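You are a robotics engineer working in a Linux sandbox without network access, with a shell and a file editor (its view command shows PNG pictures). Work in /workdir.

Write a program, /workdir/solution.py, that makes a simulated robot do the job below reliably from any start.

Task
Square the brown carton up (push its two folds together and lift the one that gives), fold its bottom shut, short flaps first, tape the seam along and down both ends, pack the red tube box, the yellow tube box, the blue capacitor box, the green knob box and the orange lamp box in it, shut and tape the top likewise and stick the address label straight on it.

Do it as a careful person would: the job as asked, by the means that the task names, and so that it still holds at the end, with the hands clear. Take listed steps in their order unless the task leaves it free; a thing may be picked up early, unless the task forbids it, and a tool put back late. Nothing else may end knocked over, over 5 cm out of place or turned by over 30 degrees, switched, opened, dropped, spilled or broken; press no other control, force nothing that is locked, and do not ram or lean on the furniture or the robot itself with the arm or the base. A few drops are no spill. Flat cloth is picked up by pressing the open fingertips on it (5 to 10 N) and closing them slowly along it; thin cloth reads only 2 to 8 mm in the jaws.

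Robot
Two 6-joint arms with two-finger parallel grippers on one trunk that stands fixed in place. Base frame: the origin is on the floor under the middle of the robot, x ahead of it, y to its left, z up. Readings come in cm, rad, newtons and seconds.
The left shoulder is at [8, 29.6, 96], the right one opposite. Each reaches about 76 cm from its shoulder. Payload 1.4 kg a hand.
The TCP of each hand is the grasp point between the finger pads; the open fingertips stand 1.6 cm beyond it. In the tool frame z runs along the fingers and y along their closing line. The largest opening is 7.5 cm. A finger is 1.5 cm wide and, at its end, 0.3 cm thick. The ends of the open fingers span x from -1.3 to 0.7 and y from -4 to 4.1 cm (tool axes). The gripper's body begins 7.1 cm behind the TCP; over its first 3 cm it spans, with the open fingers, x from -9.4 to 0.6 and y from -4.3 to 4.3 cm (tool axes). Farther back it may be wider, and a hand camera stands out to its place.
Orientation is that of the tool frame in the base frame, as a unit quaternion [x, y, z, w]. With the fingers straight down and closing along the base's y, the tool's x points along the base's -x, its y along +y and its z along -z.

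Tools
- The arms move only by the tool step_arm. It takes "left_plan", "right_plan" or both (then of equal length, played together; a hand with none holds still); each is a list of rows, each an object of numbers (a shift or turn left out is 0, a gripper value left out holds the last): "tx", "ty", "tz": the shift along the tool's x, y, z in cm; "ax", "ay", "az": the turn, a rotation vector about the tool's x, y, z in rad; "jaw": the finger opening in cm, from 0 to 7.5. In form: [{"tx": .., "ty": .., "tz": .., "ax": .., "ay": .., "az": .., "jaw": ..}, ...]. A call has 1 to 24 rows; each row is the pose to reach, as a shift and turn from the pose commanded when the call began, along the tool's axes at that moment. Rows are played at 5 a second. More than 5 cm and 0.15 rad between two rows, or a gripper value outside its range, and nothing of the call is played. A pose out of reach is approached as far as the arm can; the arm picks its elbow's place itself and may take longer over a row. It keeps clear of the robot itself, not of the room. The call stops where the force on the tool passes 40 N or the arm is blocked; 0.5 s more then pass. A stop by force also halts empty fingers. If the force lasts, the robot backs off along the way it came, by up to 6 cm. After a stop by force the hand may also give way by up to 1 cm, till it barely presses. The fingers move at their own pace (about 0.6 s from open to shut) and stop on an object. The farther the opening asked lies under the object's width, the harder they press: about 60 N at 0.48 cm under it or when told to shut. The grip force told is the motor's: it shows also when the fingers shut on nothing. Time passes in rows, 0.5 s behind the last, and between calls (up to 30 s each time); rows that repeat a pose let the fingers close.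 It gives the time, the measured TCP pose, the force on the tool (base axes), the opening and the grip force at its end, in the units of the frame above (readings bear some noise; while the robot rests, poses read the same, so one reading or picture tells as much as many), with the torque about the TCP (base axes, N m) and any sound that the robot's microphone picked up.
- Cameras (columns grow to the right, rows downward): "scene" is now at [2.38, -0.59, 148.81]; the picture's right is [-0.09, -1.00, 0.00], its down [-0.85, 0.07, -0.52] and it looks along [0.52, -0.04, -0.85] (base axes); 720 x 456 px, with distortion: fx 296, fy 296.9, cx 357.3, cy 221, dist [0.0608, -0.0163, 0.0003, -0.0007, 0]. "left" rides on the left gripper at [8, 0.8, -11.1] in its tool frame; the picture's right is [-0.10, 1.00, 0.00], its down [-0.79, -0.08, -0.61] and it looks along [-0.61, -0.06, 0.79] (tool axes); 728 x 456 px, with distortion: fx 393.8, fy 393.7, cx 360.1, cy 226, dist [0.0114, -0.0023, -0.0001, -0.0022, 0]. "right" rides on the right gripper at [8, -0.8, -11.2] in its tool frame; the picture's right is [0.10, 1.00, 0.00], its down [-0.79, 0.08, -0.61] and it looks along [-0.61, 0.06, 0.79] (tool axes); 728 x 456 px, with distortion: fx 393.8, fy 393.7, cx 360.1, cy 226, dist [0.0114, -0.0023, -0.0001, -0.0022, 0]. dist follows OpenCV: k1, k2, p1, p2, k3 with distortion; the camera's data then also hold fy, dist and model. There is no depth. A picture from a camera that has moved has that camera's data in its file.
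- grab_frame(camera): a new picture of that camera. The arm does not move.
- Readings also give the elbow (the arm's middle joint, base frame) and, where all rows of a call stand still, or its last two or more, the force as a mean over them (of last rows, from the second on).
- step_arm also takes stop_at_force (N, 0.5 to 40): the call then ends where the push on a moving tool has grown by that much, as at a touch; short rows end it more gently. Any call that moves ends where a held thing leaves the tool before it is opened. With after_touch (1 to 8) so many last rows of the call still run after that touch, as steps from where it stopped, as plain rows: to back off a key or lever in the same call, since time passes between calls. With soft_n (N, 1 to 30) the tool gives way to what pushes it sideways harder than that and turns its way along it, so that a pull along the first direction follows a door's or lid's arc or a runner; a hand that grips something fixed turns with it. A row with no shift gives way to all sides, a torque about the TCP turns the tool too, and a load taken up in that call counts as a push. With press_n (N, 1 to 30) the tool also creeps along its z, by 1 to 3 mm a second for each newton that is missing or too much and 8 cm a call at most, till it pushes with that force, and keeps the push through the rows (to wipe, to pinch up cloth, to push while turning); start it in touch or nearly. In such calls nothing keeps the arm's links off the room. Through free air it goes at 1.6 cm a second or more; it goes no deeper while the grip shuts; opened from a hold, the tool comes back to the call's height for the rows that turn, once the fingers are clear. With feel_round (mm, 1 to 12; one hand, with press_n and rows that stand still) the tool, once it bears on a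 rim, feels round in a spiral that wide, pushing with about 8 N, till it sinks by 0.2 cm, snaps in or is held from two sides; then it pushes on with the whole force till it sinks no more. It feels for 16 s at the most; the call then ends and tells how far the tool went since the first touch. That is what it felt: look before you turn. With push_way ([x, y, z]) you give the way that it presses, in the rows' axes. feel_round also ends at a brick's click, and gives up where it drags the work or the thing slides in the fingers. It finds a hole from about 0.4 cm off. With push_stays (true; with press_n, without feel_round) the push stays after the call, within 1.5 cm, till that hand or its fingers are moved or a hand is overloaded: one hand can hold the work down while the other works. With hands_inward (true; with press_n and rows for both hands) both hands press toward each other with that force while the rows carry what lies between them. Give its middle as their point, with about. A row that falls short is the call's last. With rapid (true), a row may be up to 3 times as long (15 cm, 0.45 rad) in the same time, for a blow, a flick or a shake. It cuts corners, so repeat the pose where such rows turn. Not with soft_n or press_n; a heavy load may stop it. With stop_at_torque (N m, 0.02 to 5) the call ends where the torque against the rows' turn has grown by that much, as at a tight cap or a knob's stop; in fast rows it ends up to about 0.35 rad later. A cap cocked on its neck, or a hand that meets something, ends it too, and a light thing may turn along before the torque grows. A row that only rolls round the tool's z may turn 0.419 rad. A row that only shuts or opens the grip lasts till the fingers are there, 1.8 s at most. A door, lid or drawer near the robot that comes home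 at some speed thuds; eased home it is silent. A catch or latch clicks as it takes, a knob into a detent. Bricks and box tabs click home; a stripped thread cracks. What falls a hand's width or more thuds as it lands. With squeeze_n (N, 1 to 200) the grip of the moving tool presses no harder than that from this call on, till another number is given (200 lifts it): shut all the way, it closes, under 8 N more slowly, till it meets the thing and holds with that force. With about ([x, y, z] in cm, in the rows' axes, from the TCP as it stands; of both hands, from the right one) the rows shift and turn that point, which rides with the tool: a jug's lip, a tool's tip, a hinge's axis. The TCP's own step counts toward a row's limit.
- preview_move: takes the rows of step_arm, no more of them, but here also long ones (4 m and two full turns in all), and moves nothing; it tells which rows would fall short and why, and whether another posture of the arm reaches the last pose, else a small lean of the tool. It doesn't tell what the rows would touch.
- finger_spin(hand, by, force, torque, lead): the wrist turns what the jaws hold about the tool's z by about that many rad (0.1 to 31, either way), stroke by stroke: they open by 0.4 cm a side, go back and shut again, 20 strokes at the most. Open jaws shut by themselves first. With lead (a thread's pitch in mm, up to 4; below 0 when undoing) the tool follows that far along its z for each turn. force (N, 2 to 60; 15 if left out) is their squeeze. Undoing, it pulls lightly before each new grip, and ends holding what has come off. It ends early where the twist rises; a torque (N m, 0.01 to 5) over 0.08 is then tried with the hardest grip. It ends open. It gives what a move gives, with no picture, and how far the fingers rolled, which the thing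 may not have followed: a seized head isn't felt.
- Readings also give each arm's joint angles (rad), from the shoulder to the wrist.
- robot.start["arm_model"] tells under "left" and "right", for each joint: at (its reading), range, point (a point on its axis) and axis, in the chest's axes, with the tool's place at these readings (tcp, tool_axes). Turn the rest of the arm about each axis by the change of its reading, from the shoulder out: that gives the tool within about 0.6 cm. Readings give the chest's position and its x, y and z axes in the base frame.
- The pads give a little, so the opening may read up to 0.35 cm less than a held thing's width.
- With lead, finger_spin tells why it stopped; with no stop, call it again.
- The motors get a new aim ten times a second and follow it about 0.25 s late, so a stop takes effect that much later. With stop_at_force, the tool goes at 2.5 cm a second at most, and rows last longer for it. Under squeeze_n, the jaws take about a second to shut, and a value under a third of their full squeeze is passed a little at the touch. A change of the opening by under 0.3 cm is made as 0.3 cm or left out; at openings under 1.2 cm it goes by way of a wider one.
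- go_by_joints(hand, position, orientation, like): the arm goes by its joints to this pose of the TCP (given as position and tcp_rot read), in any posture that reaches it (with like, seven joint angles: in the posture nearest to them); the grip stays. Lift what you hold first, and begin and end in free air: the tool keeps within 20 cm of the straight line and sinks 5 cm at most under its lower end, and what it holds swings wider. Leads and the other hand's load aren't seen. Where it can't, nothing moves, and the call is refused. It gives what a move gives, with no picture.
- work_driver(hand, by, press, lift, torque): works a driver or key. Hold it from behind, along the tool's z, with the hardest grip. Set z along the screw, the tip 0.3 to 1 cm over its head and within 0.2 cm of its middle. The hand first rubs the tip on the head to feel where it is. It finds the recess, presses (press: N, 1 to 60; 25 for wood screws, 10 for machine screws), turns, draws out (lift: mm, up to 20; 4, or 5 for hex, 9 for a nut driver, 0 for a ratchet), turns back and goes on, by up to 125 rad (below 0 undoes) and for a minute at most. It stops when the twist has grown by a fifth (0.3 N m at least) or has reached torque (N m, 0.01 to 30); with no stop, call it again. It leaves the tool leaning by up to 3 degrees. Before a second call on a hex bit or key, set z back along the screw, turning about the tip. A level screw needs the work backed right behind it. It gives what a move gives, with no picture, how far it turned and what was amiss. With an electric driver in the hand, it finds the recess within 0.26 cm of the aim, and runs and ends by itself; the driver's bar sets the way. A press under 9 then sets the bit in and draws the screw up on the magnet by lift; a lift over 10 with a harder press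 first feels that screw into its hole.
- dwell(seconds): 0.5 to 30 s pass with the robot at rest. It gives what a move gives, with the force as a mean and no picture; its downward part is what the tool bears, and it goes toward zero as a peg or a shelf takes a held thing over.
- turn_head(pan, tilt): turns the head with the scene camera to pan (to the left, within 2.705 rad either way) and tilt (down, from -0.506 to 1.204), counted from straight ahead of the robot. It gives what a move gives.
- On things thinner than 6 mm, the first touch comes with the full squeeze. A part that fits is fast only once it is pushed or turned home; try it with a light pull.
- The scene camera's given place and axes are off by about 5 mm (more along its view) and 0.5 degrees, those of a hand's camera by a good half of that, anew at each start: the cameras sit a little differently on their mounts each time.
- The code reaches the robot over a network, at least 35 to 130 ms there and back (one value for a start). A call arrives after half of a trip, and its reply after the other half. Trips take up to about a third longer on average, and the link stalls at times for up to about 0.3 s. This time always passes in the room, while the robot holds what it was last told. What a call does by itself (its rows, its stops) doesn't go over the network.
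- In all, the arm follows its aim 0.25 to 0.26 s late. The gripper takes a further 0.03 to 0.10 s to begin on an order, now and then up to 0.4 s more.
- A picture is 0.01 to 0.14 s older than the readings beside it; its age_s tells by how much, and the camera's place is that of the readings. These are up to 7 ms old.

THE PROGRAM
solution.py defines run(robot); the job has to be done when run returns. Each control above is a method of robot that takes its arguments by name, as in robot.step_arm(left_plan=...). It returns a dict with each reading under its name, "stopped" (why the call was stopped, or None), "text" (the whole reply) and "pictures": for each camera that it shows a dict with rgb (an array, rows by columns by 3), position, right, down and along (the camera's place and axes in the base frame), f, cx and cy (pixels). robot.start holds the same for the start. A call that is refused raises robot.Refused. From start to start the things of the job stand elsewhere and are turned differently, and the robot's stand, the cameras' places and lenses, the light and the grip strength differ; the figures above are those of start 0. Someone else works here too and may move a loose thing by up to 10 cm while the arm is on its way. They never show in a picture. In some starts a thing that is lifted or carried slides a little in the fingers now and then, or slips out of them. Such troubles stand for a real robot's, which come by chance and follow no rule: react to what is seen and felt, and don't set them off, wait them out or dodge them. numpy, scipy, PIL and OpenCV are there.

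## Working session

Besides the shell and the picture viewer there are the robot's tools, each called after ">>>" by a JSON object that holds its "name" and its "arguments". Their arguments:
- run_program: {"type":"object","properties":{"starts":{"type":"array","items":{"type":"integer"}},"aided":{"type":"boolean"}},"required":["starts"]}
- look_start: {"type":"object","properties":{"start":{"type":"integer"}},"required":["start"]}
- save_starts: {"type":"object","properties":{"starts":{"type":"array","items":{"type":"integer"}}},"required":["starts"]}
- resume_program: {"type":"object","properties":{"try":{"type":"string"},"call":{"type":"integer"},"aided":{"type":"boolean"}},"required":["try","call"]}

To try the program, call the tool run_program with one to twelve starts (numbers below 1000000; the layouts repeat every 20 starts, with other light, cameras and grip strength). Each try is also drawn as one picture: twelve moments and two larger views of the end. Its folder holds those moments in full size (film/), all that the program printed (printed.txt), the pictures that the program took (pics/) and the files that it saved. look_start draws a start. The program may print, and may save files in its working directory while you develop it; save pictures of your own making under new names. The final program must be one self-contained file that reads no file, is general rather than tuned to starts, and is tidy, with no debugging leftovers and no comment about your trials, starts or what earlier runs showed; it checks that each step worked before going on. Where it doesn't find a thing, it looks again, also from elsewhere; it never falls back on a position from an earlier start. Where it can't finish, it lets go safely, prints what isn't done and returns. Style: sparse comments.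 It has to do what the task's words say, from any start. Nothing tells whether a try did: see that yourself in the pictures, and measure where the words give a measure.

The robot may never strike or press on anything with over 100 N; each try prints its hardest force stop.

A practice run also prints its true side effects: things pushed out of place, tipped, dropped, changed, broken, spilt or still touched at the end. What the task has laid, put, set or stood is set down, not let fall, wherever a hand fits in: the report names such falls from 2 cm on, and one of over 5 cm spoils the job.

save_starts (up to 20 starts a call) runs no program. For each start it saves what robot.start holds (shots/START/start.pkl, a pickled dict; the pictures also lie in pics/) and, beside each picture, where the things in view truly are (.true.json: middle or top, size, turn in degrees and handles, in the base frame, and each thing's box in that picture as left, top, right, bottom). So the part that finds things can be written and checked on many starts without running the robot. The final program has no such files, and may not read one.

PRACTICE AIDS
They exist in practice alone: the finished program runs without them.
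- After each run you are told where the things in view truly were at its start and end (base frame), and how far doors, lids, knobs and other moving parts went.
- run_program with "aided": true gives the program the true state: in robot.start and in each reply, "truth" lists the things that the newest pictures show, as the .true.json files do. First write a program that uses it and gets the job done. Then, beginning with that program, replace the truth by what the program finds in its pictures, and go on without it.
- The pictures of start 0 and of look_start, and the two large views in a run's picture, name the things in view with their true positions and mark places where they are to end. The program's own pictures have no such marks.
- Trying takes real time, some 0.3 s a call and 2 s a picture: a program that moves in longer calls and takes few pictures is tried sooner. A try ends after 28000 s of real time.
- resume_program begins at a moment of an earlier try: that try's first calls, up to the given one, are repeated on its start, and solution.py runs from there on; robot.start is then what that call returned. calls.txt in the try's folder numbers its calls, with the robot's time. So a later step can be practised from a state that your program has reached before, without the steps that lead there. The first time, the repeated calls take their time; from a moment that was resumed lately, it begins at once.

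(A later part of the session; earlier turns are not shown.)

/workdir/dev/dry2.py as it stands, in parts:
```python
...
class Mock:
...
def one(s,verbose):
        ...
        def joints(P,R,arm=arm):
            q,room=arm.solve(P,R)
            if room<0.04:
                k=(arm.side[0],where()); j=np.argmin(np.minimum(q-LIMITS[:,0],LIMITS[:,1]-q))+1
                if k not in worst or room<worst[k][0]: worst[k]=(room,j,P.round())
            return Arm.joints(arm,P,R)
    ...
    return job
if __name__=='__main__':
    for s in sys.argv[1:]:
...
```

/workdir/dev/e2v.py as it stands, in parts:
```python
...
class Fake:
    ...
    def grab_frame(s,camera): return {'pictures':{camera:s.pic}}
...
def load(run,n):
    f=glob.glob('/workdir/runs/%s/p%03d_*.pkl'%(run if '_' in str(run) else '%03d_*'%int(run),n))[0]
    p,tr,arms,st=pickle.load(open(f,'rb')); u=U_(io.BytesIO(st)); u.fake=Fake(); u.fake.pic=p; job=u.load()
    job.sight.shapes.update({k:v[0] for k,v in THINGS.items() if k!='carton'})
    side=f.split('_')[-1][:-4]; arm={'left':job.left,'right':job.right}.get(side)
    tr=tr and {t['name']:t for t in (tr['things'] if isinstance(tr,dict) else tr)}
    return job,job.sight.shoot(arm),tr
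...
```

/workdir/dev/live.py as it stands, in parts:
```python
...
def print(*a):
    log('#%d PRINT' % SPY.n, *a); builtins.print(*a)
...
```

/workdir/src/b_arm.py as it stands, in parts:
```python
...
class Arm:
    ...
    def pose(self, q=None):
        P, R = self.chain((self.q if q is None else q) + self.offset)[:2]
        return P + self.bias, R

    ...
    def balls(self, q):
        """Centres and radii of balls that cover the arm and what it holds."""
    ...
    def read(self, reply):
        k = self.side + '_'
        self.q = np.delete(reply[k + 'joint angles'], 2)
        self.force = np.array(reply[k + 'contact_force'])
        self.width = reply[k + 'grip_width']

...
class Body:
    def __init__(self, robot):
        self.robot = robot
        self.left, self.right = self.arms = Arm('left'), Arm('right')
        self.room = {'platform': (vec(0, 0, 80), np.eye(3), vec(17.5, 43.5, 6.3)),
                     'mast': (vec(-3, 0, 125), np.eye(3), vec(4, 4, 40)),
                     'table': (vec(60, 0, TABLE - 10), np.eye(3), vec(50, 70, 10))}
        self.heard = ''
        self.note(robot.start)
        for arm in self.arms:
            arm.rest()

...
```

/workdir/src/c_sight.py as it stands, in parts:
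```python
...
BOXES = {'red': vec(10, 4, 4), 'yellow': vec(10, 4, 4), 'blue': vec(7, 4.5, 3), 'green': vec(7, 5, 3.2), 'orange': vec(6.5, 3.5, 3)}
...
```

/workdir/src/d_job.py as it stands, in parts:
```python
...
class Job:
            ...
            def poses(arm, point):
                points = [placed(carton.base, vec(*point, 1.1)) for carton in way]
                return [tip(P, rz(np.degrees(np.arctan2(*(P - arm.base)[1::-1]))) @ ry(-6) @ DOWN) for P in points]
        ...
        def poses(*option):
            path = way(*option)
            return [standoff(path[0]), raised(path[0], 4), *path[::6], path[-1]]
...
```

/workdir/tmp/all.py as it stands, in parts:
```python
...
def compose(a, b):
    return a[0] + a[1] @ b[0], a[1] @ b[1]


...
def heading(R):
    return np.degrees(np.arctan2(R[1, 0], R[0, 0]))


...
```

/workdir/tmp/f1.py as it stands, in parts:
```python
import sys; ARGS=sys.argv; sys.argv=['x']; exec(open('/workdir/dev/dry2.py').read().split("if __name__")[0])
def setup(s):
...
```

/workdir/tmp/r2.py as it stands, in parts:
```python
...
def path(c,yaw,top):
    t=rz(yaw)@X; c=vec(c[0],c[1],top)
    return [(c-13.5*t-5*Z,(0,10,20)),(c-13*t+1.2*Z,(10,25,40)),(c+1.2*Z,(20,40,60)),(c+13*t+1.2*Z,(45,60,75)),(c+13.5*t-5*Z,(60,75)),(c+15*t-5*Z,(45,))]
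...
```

View /workdir/tmp/v1.png

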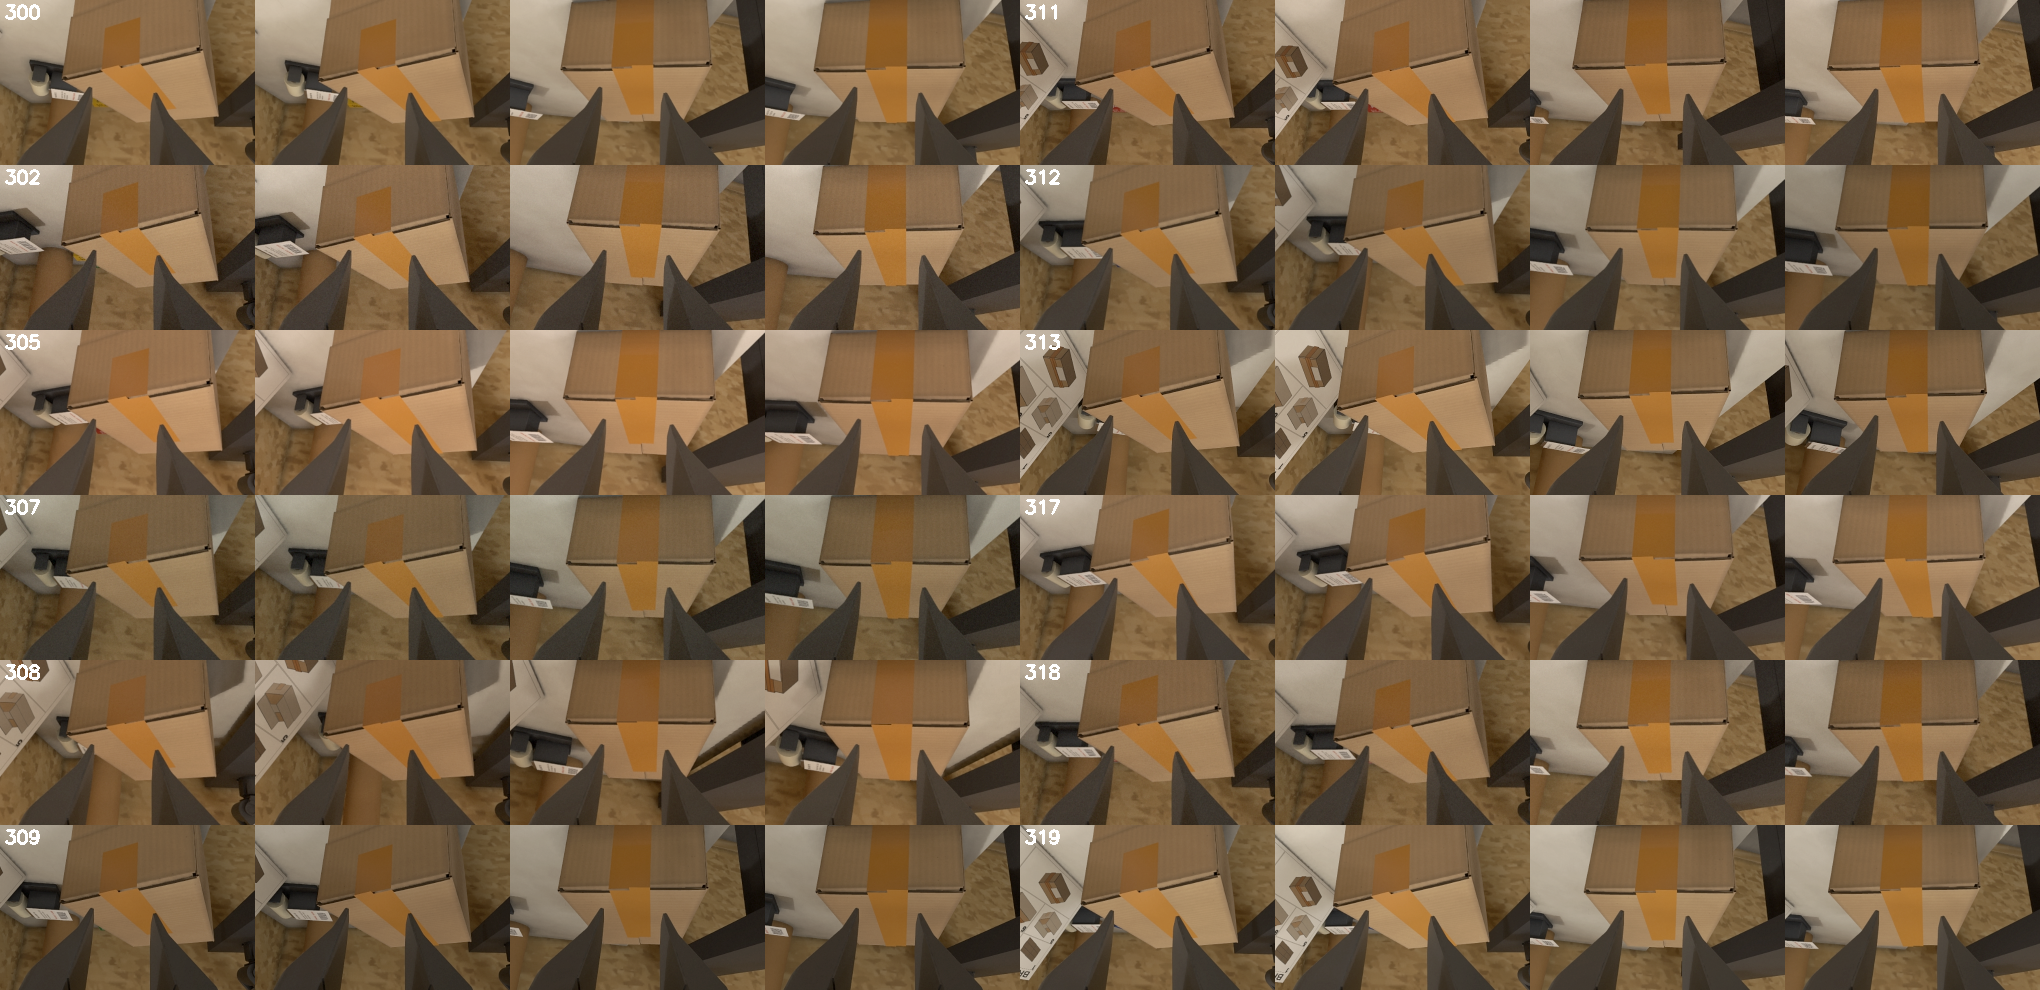

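View /workdir/tmp/v2.png

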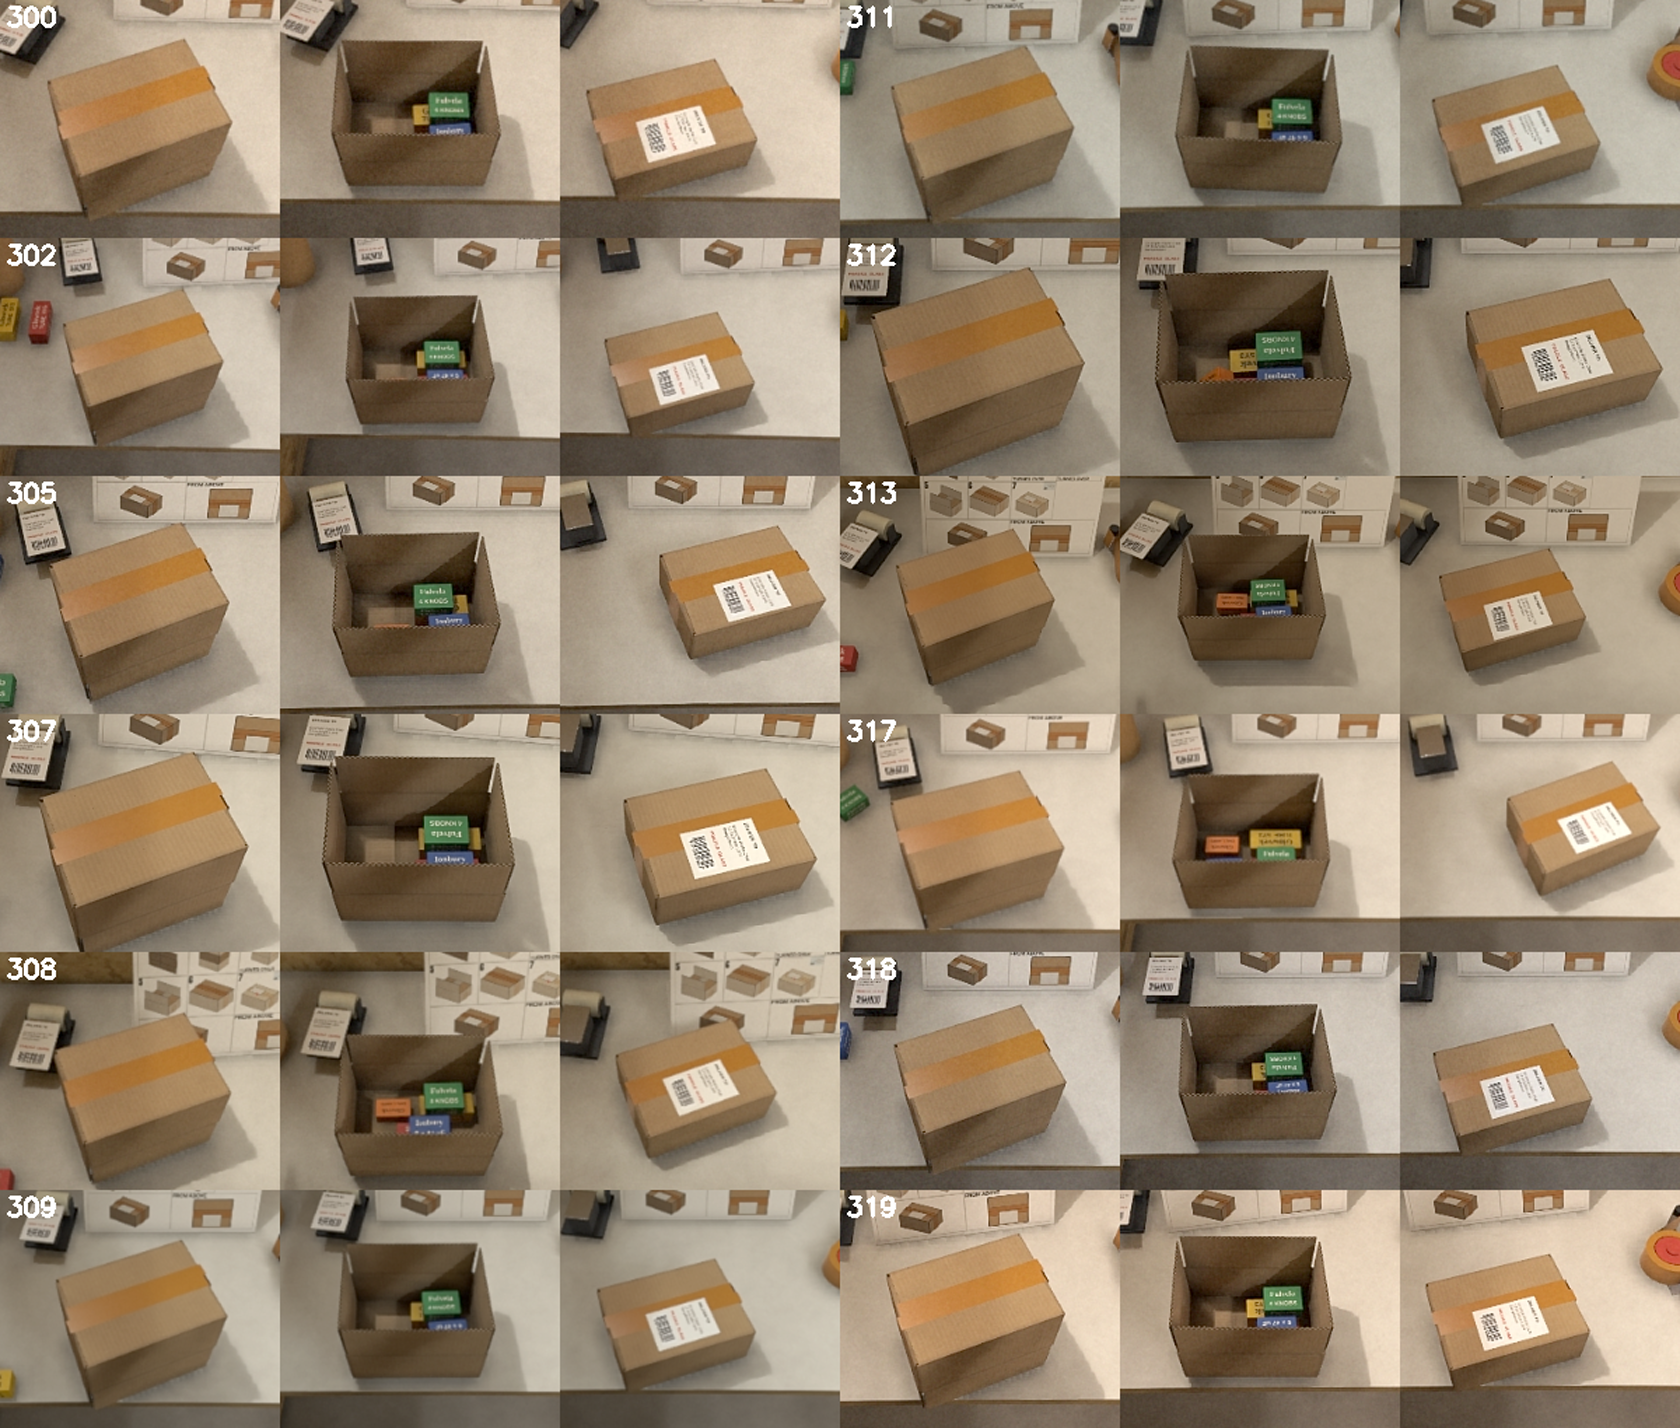

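```bash
cd /workdir; python3 - <<'EOF'
import glob,os,cv2,numpy as np
ims=[]
for d in sorted(glob.glob('runs/084_start*')):
    f=max(glob.glob(d+'/pics/*_scene.png'),key=lambda f:int(os.path.basename(f).split('_')[0]))
    im=cv2.imread(f)[60:420,60:660]; im=cv2.resize(im,None,fx=0.8,fy=0.8,interpolation=cv2.INTER_AREA)
    cv2.putText(im,d[-3:],(4,18),0,0.6,(255,255,255),2); ims.append(im)
cv2.imwrite('tmp/o.png',np.vstack([np.hstack(ims[i:i+3]) for i in range(0,12,3)]))
EOF
for s in 309 302 300 308 311; do echo "== $s"; ls runs/084_start$s/pics | grep png | sort -n | sed 's/.png//; s/_scene/s/; s/_left/L/; s/_right/R/' | tr '\n' ' '; echo; done; grep -v -E "s (step_arm|grab_frame|dwell)$" runs/084_start309/calls.txt | head -20
```

```text
== 309
000L 000R 000s 007s 012L 016L 019L 023L 027L 031L 039R 043R 046R 050R 054R 058R 066R 090R 098s 114L 122s 133s 145s 150L 158s 168L 176s 190L 198s 211L 218s 229s 247s 248s 272s 288s 304s 317s 351s 357R 365R 391R 394s 404s 415s 424s 435s 447R 457R 483R 486s 498s 513s 528s 533L 535L 556L 577L 597L 621R 639s 654s 667s 699s 705R 715R 741R 744s 754s 765s 774s 787s 799R 809R 835R 838s 844R 861s 862s 863s 877s 925s 
== 302
000L 000R 000s 007s 012L 016L 019L 023L 027L 031L 039R 043R 046R 050R 054R 058R 068R 093L 105s 109L 117s 130L 138s 149L 157s 170L 178s 189s 208s 209s 234s 251s 267s 280s 304s 316s 354s 360R 370R 396R 399s 409s 420s 429s 440s 449s 461R 471R 496R 500s 512s 523s 538s 551s 555L 576L 597L 617L 639R 658s 673s 686s 718s 724R 734R 761R 764s 774s 785s 794s 806s 818R 828R 854R 857s 863R 880s 881s 882s 897s 945s 
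== 300
000L 000R 000s 007s 012L 016L 019L 023L 027L 031L 039R 043R 046R 050R 054R 058R 066R 093L 101s 119R 126s 141L 150s 153L 161s 174L 181s 190s 210s 211s 227s 228s 232L 245s 249L 256s 291s 307s 323s 336s 370s 376R 386R 412R 415s 425s 436s 445s 456s 468R 478R 503R 507s 519s 534s 549s 553L 572L 593L 613L 637R 656s 671s 684s 716s 722R 732R 758R 761s 771s 782s 791s 804s 816R 826R 852R 855s 861R 878s 879s 880s 894s 942s 
== 308
000L 000R 000s 008s 013L 017L 020L 024L 028L 032L 040R 044R 047R 051R 055R 059R 069R 094L 102s 117L 127s 132L 145s 149L 157s 170L 177s 190L 197s 208s 224s 225s 230R 237s 271s 288s 304s 317s 326s 361s 367R 377R 404R 407s 417s 428s 437s 448s 460R 470R 497R 500s 512s 527s 540s 545L 566L 588L 608L 632R 652s 665s 678s 689s 721s 727R 737R 763R 766s 776s 787s 796s 809s 820s 832R 842R 868R 871s 877R 896s 897s 898s 911s 925s 973s 
== 311
000L 000R 000s 005s 010L 014L 017L 021L 025L 029L 037R 041R 044R 048R 052R 056R 064R 091L 095L 103s 118R 126s 143L 151s 164L 171s 183s 202s 203s 227s 244s 261s 274s 284s 321s 327R 337R 363R 366s 376s 387s 396s 407s 419R 430R 455R 458s 471s 483s 498s 512s 517L 538L 559L 578L 601R 621s 635s 648s 681s 687R 697R 723R 726s 736s 747s 756s 769s 781R 791R 819R 829R 854R 857s 862R 879s 880s 881s 895s 942s 
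1 1.1 s turn_head
```

View /workdir/tmp/o.png

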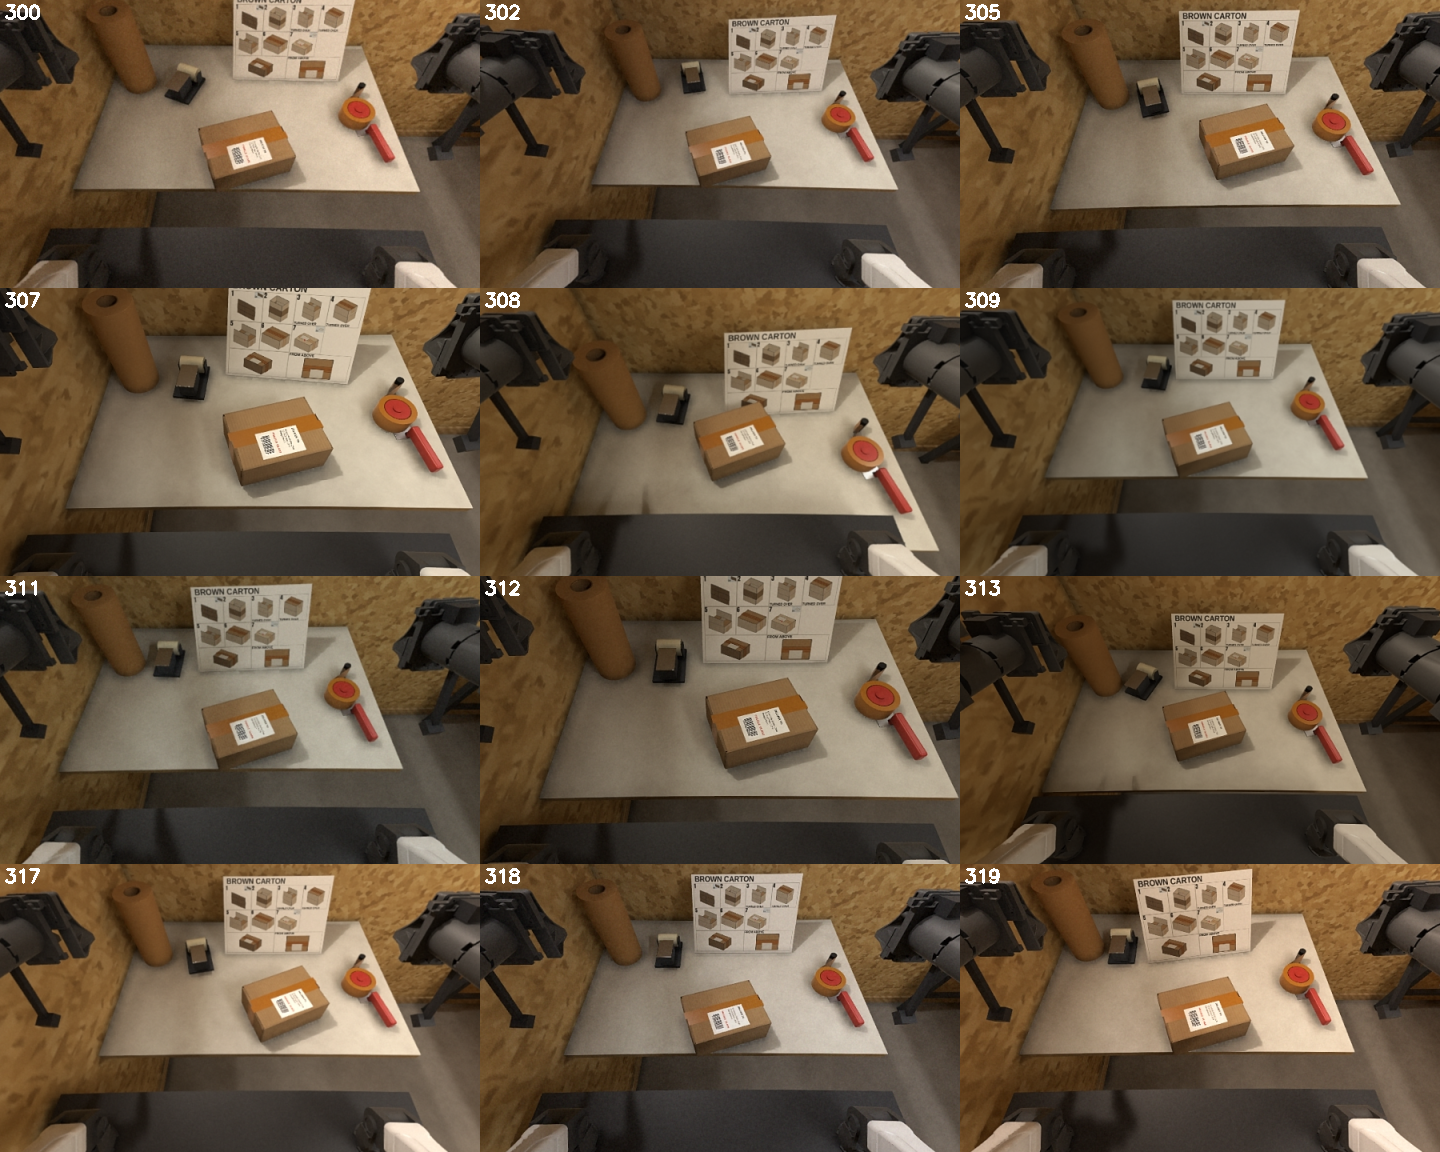

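```bash
cd /workdir; python3 - <<'EOF'
import cv2,numpy as np
d='runs/084_start309/pics/'
ims=[]
for n in ('098_scene','114_left','122_scene','133_scene','145_scene','150_left','158_scene','168_left','176_scene'):
    im=cv2.imread(d+n+'.png')[:,:720]; im=cv2.resize(im,None,fx=0.7,fy=0.7,interpolation=cv2.INTER_AREA)
    cv2.putText(im,n,(4,18),0,0.6,(255,255,255),2); ims.append(im)
cv2.imwrite('tmp/o.png',np.vstack([np.hstack(ims[i:i+3]) for i in range(0,9,3)]))
EOF
sed -n 88,150p runs/084_start309/calls.txt | awk '{printf "%s:%s%s ",$1,$2,($4=="grab_frame"?"G":$4=="dwell"?"D":"")}'
```

```text
88:211.3 89:212.3 90:212.4G 91:214.4 92:215.2 93:216.0 94:217.6 95:220.0 96:222.8 97:222.8G 98:228.0 99:229.6 100:230.4 101:231.2 102:232.6 103:233.5 104:235.7 105:238.2D 106:239.6 107:239.7G 108:241.6 109:243.1 110:244.0 111:244.8 112:246.2 113:247.2 114:248.8 115:254.4 116:255.5 117:256.5 118:256.6G 119:258.3 120:263.7 121:264.5 122:265.4 123:265.5G 124:267.5 125:268.3 126:269.1 127:270.6 128:273.0 129:275.2 130:275.3G 131:277.5 132:279.1 133:279.9 134:280.6 135:282.0 136:283.0 137:284.6 138:285.6 139:289.6 140:289.7G 141:291.6 142:292.4 143:293.1 144:294.7 145:297.1 146:299.3 147:299.3G 148:305.8 149:307.8 150:309.4 
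```

View /workdir/tmp/o.png

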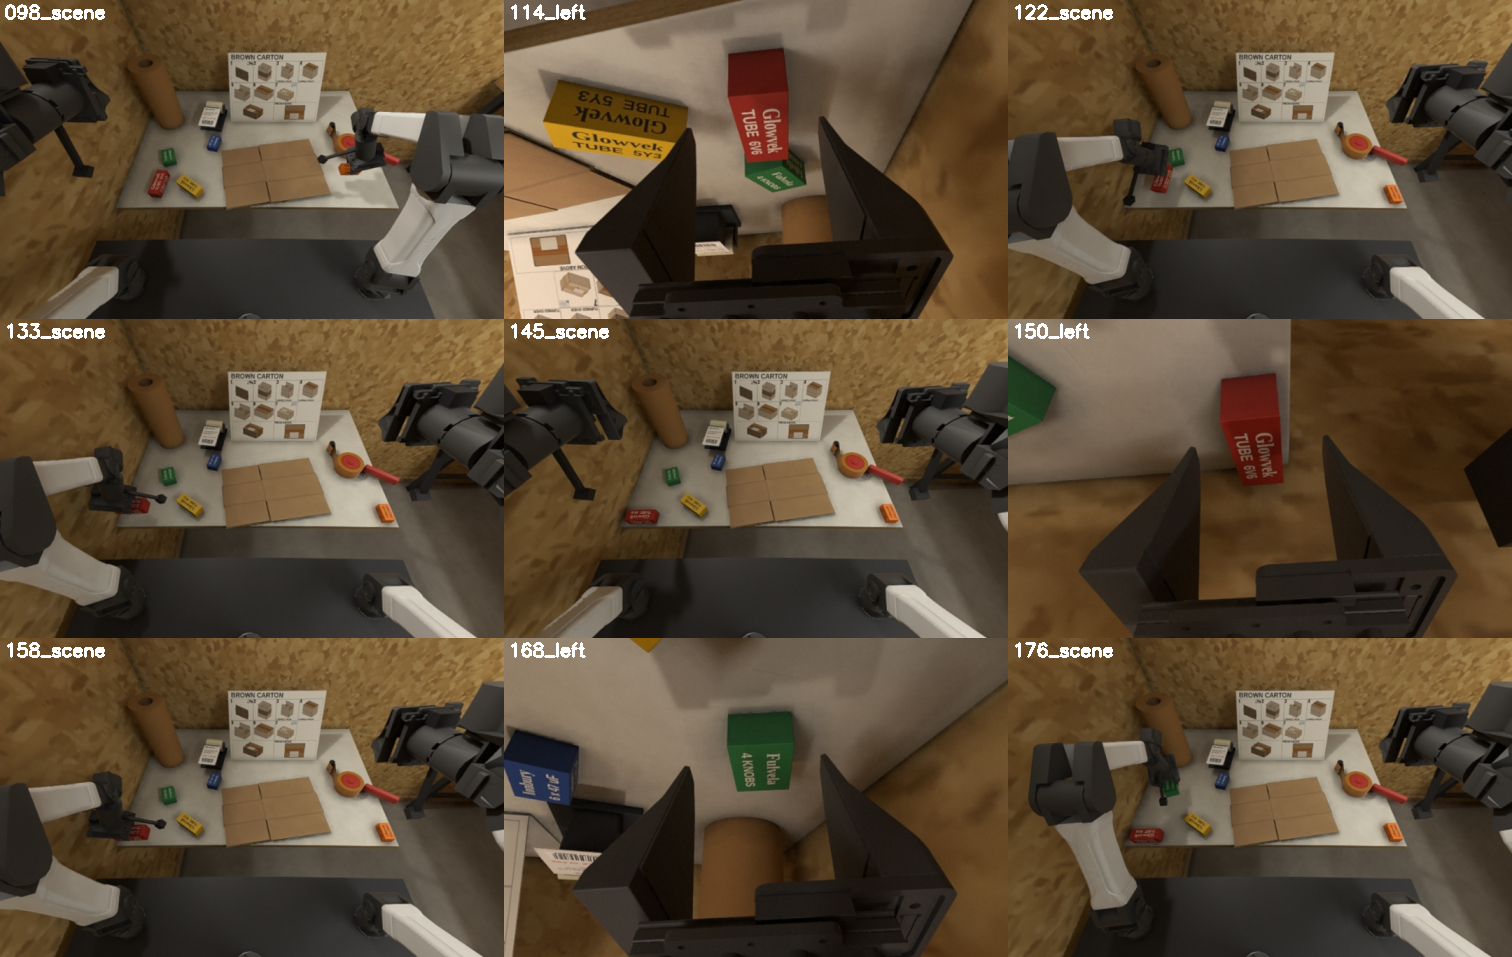

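```bash
cd /workdir; cat > tmp/q25.py <<'EOF'
import sys; sys.argv=['x']
exec(open('/workdir/dev/dry2.py').read().replace("if __name__=='__main__'","if 0"))
old=Job.set_down
def sd(self,arm,zones):
    name,grip=arm.cargo; old(self,arm,zones); pose=self.poses[name]; w=arm.width
    arm.width=BOXES[name][1]+2; q=arm.joints(*compose(pose,grip)); o={}
    pts,r=arm.balls(q)
    for k in ('wall','platform','paper 1','card','feeder'):
        P,R,h=self.room[k]; d=np.abs((pts-P)@R)-h; d=np.linalg.norm(np.maximum(d,0),axis=1)+np.minimum(d.max(1),0)-r
        if d.min()<2: o[k]=(round(float(d.min()),1),int(d.argmin()))
    arm.width=w; print('  ',name,pose[0][:2],round(heading(pose[1])),'q',q,o,'edges',np.array(self.edges))
Job.set_down=sd
for s in (9,): one(s,False)
EOF
python3 tmp/q25.py | cut -c1-300
python3 - <<'EOF'
import json
for n in ('150_left','114_left'):
    p=json.load(open(f'/workdir/runs/084_start309/pics/{n}.json')); print(p['position'],p['along'])
EOF
t(){ awk '{d=$2-p; p=$2; if($1>=a&&$1<=b) printf "%s:%.1f%s ",$1,d,($4=="grab_frame"?"G":$4=="dwell"?"D":$4=="step_arm"?"":$4)}' a=$2 b=$3 runs/084_start$1/calls.txt; echo; echo; }
t 311 735 815; t 308 86 135; t 308 290 310; t 308 745 790
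```

```text
   orange [ 35.5 -51. ] 0 q [-0.7  0.5  2.2  0.1  1.3 -0.6] {} edges [ 30.   50.  -54.6]
   red [47.5 43.5] 0 q [-0.3  0.7  1.8  0.2  1.4 -0.3] {'wall': (1.0, 6)} edges [ 30.   50.  -54.6]
   green [34.  43.5] 90 q [-0.3  0.4  2.3  0.3  2.   1.2] {} edges [ 30.   50.  -54.6]
   yellow [61.  43.5] 0 q [-0.3  1.2  0.9  0.7  1.5 -0.2] {'wall': (1.0, 6)} edges [ 30.   50.  -54.6]
   blue [58.  34.5] 0 q [-0.1  0.9  1.4  0.4  1.5 -0.1] {} edges [ 30.   50.  -54.6]
== 9 bench [41.  0.] gun(56,-42,55) EDGE 12.5 ora(36,-51,0) red(48,44,0) gre(34,44,90) yel(61,44,0) blu(58,34,0) sq 39.0 r[-3 -1.5 4.0] y[3 -5.1 4.0] b[-3 -5.1 7.0] g[3 -6.5 7.2] o[3 5.1 3.0] gun(57,-42,10) lab y -3.0 rows 7076 15s 
[32.16, 22.96, 89.62] [0.0206, 0.8757, -0.4826]
[20.22, 38.2, 89.32] [0.8794, -0.1634, -0.4472]
735:1.0 736:2.2 737:5.4 738:5.5 739:2.3 740:0.2G 741:1.9 742:1.8 743:0.8 744:1.4 745:0.9 746:2.7D 747:2.0 748:1.8 749:5.4 750:5.5 751:3.1 752:1.9 753:0.8 754:0.8 755:1.4 756:0.8 757:1.0 758:1.8 759:5.7 760:5.3 761:0.9go_by_joints 762:0.8 763:5.5 764:5.4 765:1.2 766:1.0 767:0.1G 768:1.8 769:0.9 770:0.9 771:1.6 772:1.0 773:2.2 774:5.5 775:5.4 776:2.6 777:0.1G 778:2.0 779:1.8 780:0.8 781:0.8 782:4.6 783:5.2 784:4.0 785:1.3 786:1.2 787:5.4 788:3.4 789:5.0 790:5.5 791:5.4 792:1.8 793:1.8 794:0.8 795:0.8 796:1.4 797:0.8 798:1.0 799:1.8 800:5.5 801:4.0 802:0.1G 803:5.4 804:2.6 805:0.1G 806:0.9 807:5.4 808:5.4 809:1.0 810:0.1G 811:2.1 812:0.8 813:0.8 814:1.6 815:1.1 

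86:1.0 87:1.6 88:4.9 89:8.5 90:5.5 91:2.2 92:0.1G 93:2.6 94:1.2 95:0.8 96:0.7 97:1.4 98:5.4 99:1.8 100:0.8go_by_joints 101:0.1G 102:1.9 103:8.8 104:2.1 105:0.1G 106:2.6 107:1.2 108:0.7 109:0.8 110:1.4 111:1.6 112:3.6 113:1.3 114:1.2 115:5.7 116:2.8 117:0.1G 118:2.0 119:5.2 120:1.0 121:0.1G 122:1.6 123:0.8 124:0.8 125:1.5 126:2.4 127:2.2 128:0.1G 129:6.3 130:1.6 131:0.8 132:0.8 133:1.6 134:1.0 135:1.6 

290:1.1 291:4.6 292:5.5 293:2.1 294:2.0 295:2.6 296:2.4 297:1.1 298:2.2 299:1.6 300:1.2 301:2.8 302:2.3 303:5.6 304:0.9 305:2.0 306:1.2 307:1.7 308:5.7 309:5.4 310:1.2 

745:5.0 746:5.0 747:0.0G 748:5.5 749:1.0 750:1.1 751:5.4 752:3.4 753:1.2 754:5.4 755:1.2 756:5.4 757:1.0 758:5.4 759:3.0 760:0.0G 761:5.4 762:1.0 763:5.5 764:3.4 765:5.4 766:1.3 767:5.4 768:1.0 769:5.4 770:2.6 771:0.0G 772:4.3 773:5.4 774:2.9 775:2.0 776:1.0 777:1.6 778:0.9 779:5.4 780:5.4 781:1.4 782:1.4 783:0.1G 784:1.7 785:0.8 786:0.7 787:1.6 788:1.1 789:2.1 790:5.5 
```

```bash
cd /workdir; cat > solution.py <<'EOF'
def run(robot):
    def show(r):
        print({k: r[k] for k in r if k.startswith('left') or k in ('stopped', 'time_s')})
        t = r.get('truth')
        t = t['things'] if isinstance(t, dict) else t
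        print([x for x in t or [] if 'red tube' in x['name']])
    show(robot.start)
    print(robot.grab_frame(camera='left').get('truth') and 'seen')
    show(robot.dwell(seconds=0.5))
    show(robot.step_arm(left_plan=[{'jaw': min(robot.start['left_grip_width'] + 2, 7.5)}]))
    r = robot.grab_frame(camera='left'); show(r)
    robot.grab_frame(camera='scene')
EOF
```

```text
(no output)
```

>>> {"name": "resume_program", "arguments": {"try": "084_start309", "call": 102, "aided": true}}

```text
start 309: the program ran to its end; ended at 235 s after 5 calls; force stops 0; side effects: none; picture: runs/085_start309/film.png
truly, at the start (base frame, cm): brown carton middle [44.0, -0.7, 74.2], turned -81.0 degrees; red tube box middle [38.7, 35.5, 76.0], turned -96.0 degrees; brown carton inside top [39.6, -1.3, 82.8], turned -81.0 degrees; yellow tube box middle [37.4, 23.4, 76.0], turned -35.0 degrees; blue capacitor box middle [58.9, 16.3, 75.5], turned 76.0 degrees; green knob box middle [51.2, 34.8, 75.6], turned -71.0 degrees; orange lamp box middle [41.0, -36.7, 75.5], turned -180.0 degrees; address label middle [69.5, 18.6, 81.5], turned -98.0 degrees; brown carton front bottom flap middle [34.7, -2.1, 74.2], turned to 0.0 degrees (shut 90.0, open 0.0); brown carton left bottom flap middle [34.5, 1.5, 74.9], turned to 0.0 degrees (shut 90.0, open 0.0); brown carton back bottom flap middle [37.3, -18.9, 75.2], turned to 0.0 degrees (shut 90.0, open 0.0); brown carton left wall middle [43.4, 2.8, 74.9], turned to 2.0 degrees (shut 90.0, open 0.0); brown carton back wall middle [46.5, -17.5, 75.2], turned to 178.0 degrees (shut 90.0, open 0.0); brown carton left top flap middle [52.3, 4.2, 74.9], turned to 0.0 degrees (shut 90.0, open 0.0); brown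 carton front top flap middle [53.2, 0.8, 74.2], turned to 0.0 degrees (shut 90.0, open 0.0); brown carton back top flap middle [55.8, -16.0, 75.2], turned to 0.0 degrees (shut 90.0, open 0.0)
truly, at the end (base frame, cm): red tube box middle [33.2, 41.4, 76.0], turned 1.0 degrees; brown carton inside top [39.6, -1.3, 82.8], turned -81.0 degrees; yellow tube box middle [37.4, 23.4, 76.0], turned -35.0 degrees; blue capacitor box middle [58.9, 16.3, 75.5], turned 76.0 degrees; green knob box middle [51.2, 34.8, 75.6], turned -71.0 degrees; orange lamp box middle [34.7, -50.8, 75.5], turned -89.0 degrees; address label middle [69.5, 18.6, 81.5], turned -98.0 degrees; brown carton left wall middle [43.4, 2.8, 74.9], turned to 2.0 degrees (shut 90.0, open 0.0); brown carton left bottom flap middle [34.5, 1.5, 74.9], turned to 0.0 degrees (shut 90.0, open 0.0); brown carton left top flap middle [52.3, 4.2, 74.9], turned to 0.0 degrees (shut 90.0, open 0.0); roll of packing paper middle [74.0, 38.8, 89.0], turned -90.0 degrees; brown carton front bottom flap middle [34.7, -2.1, 74.2], turned to 0.0 degrees (shut 90.0, open 0.0)
truly, parts that move: brown carton front bottom flap turns from 90 (shut) to 0 (open) degrees: 0 at the start, 0 to 0 on the way, 0 at the end; brown carton left bottom flap turns from 90 (shut) to 0 (open) degrees: 0 at the start, 0 to 0 on the way, 0 at the end; brown carton back bottom flap turns from 90 (shut) to 0 (open) degrees: 0 at the start, 0 to 0 on the way, 0 at the end; brown carton left wall turns from 90 (shut) to 0 (open) degrees: 2 at the start, 2 to 2 on the way, 2 at the end; brown carton back wall turns from 90 (shut) to 0 (open) degrees: 178 at the start, 178 to 178 on the way, 178 at the end; brown carton left top flap turns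 from 90 (shut) to 0 (open) degrees: 0 at the start, 0 to 0 on the way, 0 at the end; brown carton front top flap turns from 90 (shut) to 0 (open) degrees: 0 at the start, 0 to 0 on the way, 0 at the end; brown carton back top flap turns from 90 (shut) to 0 (open) degrees: 0 at the start, 0 to 0 on the way, 0 at the end
{'stopped': None, 'time_s': 232.6, 'left_position': [33.31, 42.12, 76.43], 'left_tcp_rot': [0.703, -0.679, -0.143, -0.157], 'left_contact_force': [-3.1, -1.1, 18.7], 'left_moment': [0.08, 0.37, 0.07], 'left_grip_width': 3.95, 'left_finger_force': 13.1, 'left_joint angles': [-0.328, 0.377, 0.0, 2.34, 0.264, 1.97, 1.243], 'left_elbow': [17.1, 33.82, 120.49], "left joints allow a turn about the tool's z of": [3.491, -0.698]}
[{'name': 'red tube box', 'centre': [33.2, 41.4, 76.0], 'size': [4.0, 10.0, 4.0], 'yaw': 1.0, 'tilt': 0, 'foot_top_z': [74.0, 78.0]}]
seen
{'stopped': None, 'time_s': 233.7, 'left_position': [33.3, 42.11, 76.35], 'left_tcp_rot': [0.702, -0.679, -0.142, -0.159], 'left_contact_force': [-2.3, -0.9, 18.0], 'left_mean force': [-2.11, -0.19, 18.47], 'left_moment': [0.06, 0.28, 0.0], 'left_grip_width': 3.95, 'left_finger_force': 12.7, 'left_joint angles': [-0.328, 0.379, 0.0, 2.344, 0.255, 1.97, 1.243], 'left_elbow': [17.1, 33.82, 120.49]}
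[{'name': 'red tube box', 'centre': [33.2, 41.4, 76.0], 'size': [4.0, 10.0, 4.0], 'yaw': 1.0, 'tilt': 0, 'foot_top_z': [74.0, 78.0]}]
{'stopped': None, 'time_s': 234.7, 'left_position': [33.48, 41.82, 75.65], 'left_tcp_rot': [0.704, -0.679, -0.133, -0.158], 'left_contact_force': [0.9, -0.6, 12.9], 'left_mean force': [-0.04, 0.11, 14.28], 'left_moment': [0.0, 0.46, 0.12], 'left_grip_width': 5.94, 'left_finger_force': 0.3, 'left_joint angles': [-0.328, 0.4, 0.0, 2.354, 0.218, 1.953, 1.244], 'left_elbow': [17.61, 34.01, 120.3], "left joints allow a turn about the tool's z of": [3.491, -0.698]}
[{'name': 'red tube box', 'centre': [33.2, 41.4, 76.0], 'size': [4.0, 10.0, 4.0], 'yaw': 1.0, 'tilt': 0, 'foot_top_z': [74.0, 78.0]}]
{'stopped': None}
[{'name': 'red tube box', 'centre': [33.2, 41.4, 76.0], 'size': [4.0, 10.0, 4.0], 'yaw': 1.0, 'tilt': 0, 'foot_top_z': [74.0, 78.0]}]
```

```bash
cd /workdir; cp old/final_084.py solution.py; d=$(ls -d runs/085*); ls $d/pics | tail
```

```text
130_left.json
130_left.png
133_left.json
133_left.png
134_scene.json
134_scene.png
```

```bash
cd /workdir; ls runs/084_start312/pics | grep png | sort -n | sed 's/.png//; s/_scene/s/; s/_left/L/; s/_right/R/' | tr '\n' ' ' | cut -c80-330; echo; python3 - <<'EOF'
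import cv2,numpy as np,glob,os
def P(s,a,b):
    return sorted((int(os.path.basename(f).split('_')[0]),f) for f in glob.glob(f'runs/084_start{s}/pics/*.png') if a<=int(os.path.basename(f).split('_')[0])<=b)
ims=[]
for s,a,b in ((302,93,109),(300,141,153)):
    for n,f in P(s,a,b):
        im=cv2.imread(f)[:,:720]; im=cv2.resize(im,None,fx=0.7,fy=0.7,interpolation=cv2.INTER_AREA)
        cv2.putText(im,f'{s} {n}',(4,18),0,0.6,(255,255,255),2); ims.append(im)
cv2.imwrite('tmp/o.png',np.vstack([np.hstack(ims[i:i+3]) for i in range(0,6,3)]))
EOF
```

```text
 066R 089R 097s 112L 120s 134L 142s 159L 166s 178L 185s 197s 217s 218s 243s 260s 277s 290s 325s 331R 341R 367R 370s 380s 391s 400s 411s 423R 434R 459R 462s 474s 490s 503s 508L 529L 551L 560s 563L 582L 606R 625s 640s 653s 685s 691R 701R 727R 730s 740s 
```

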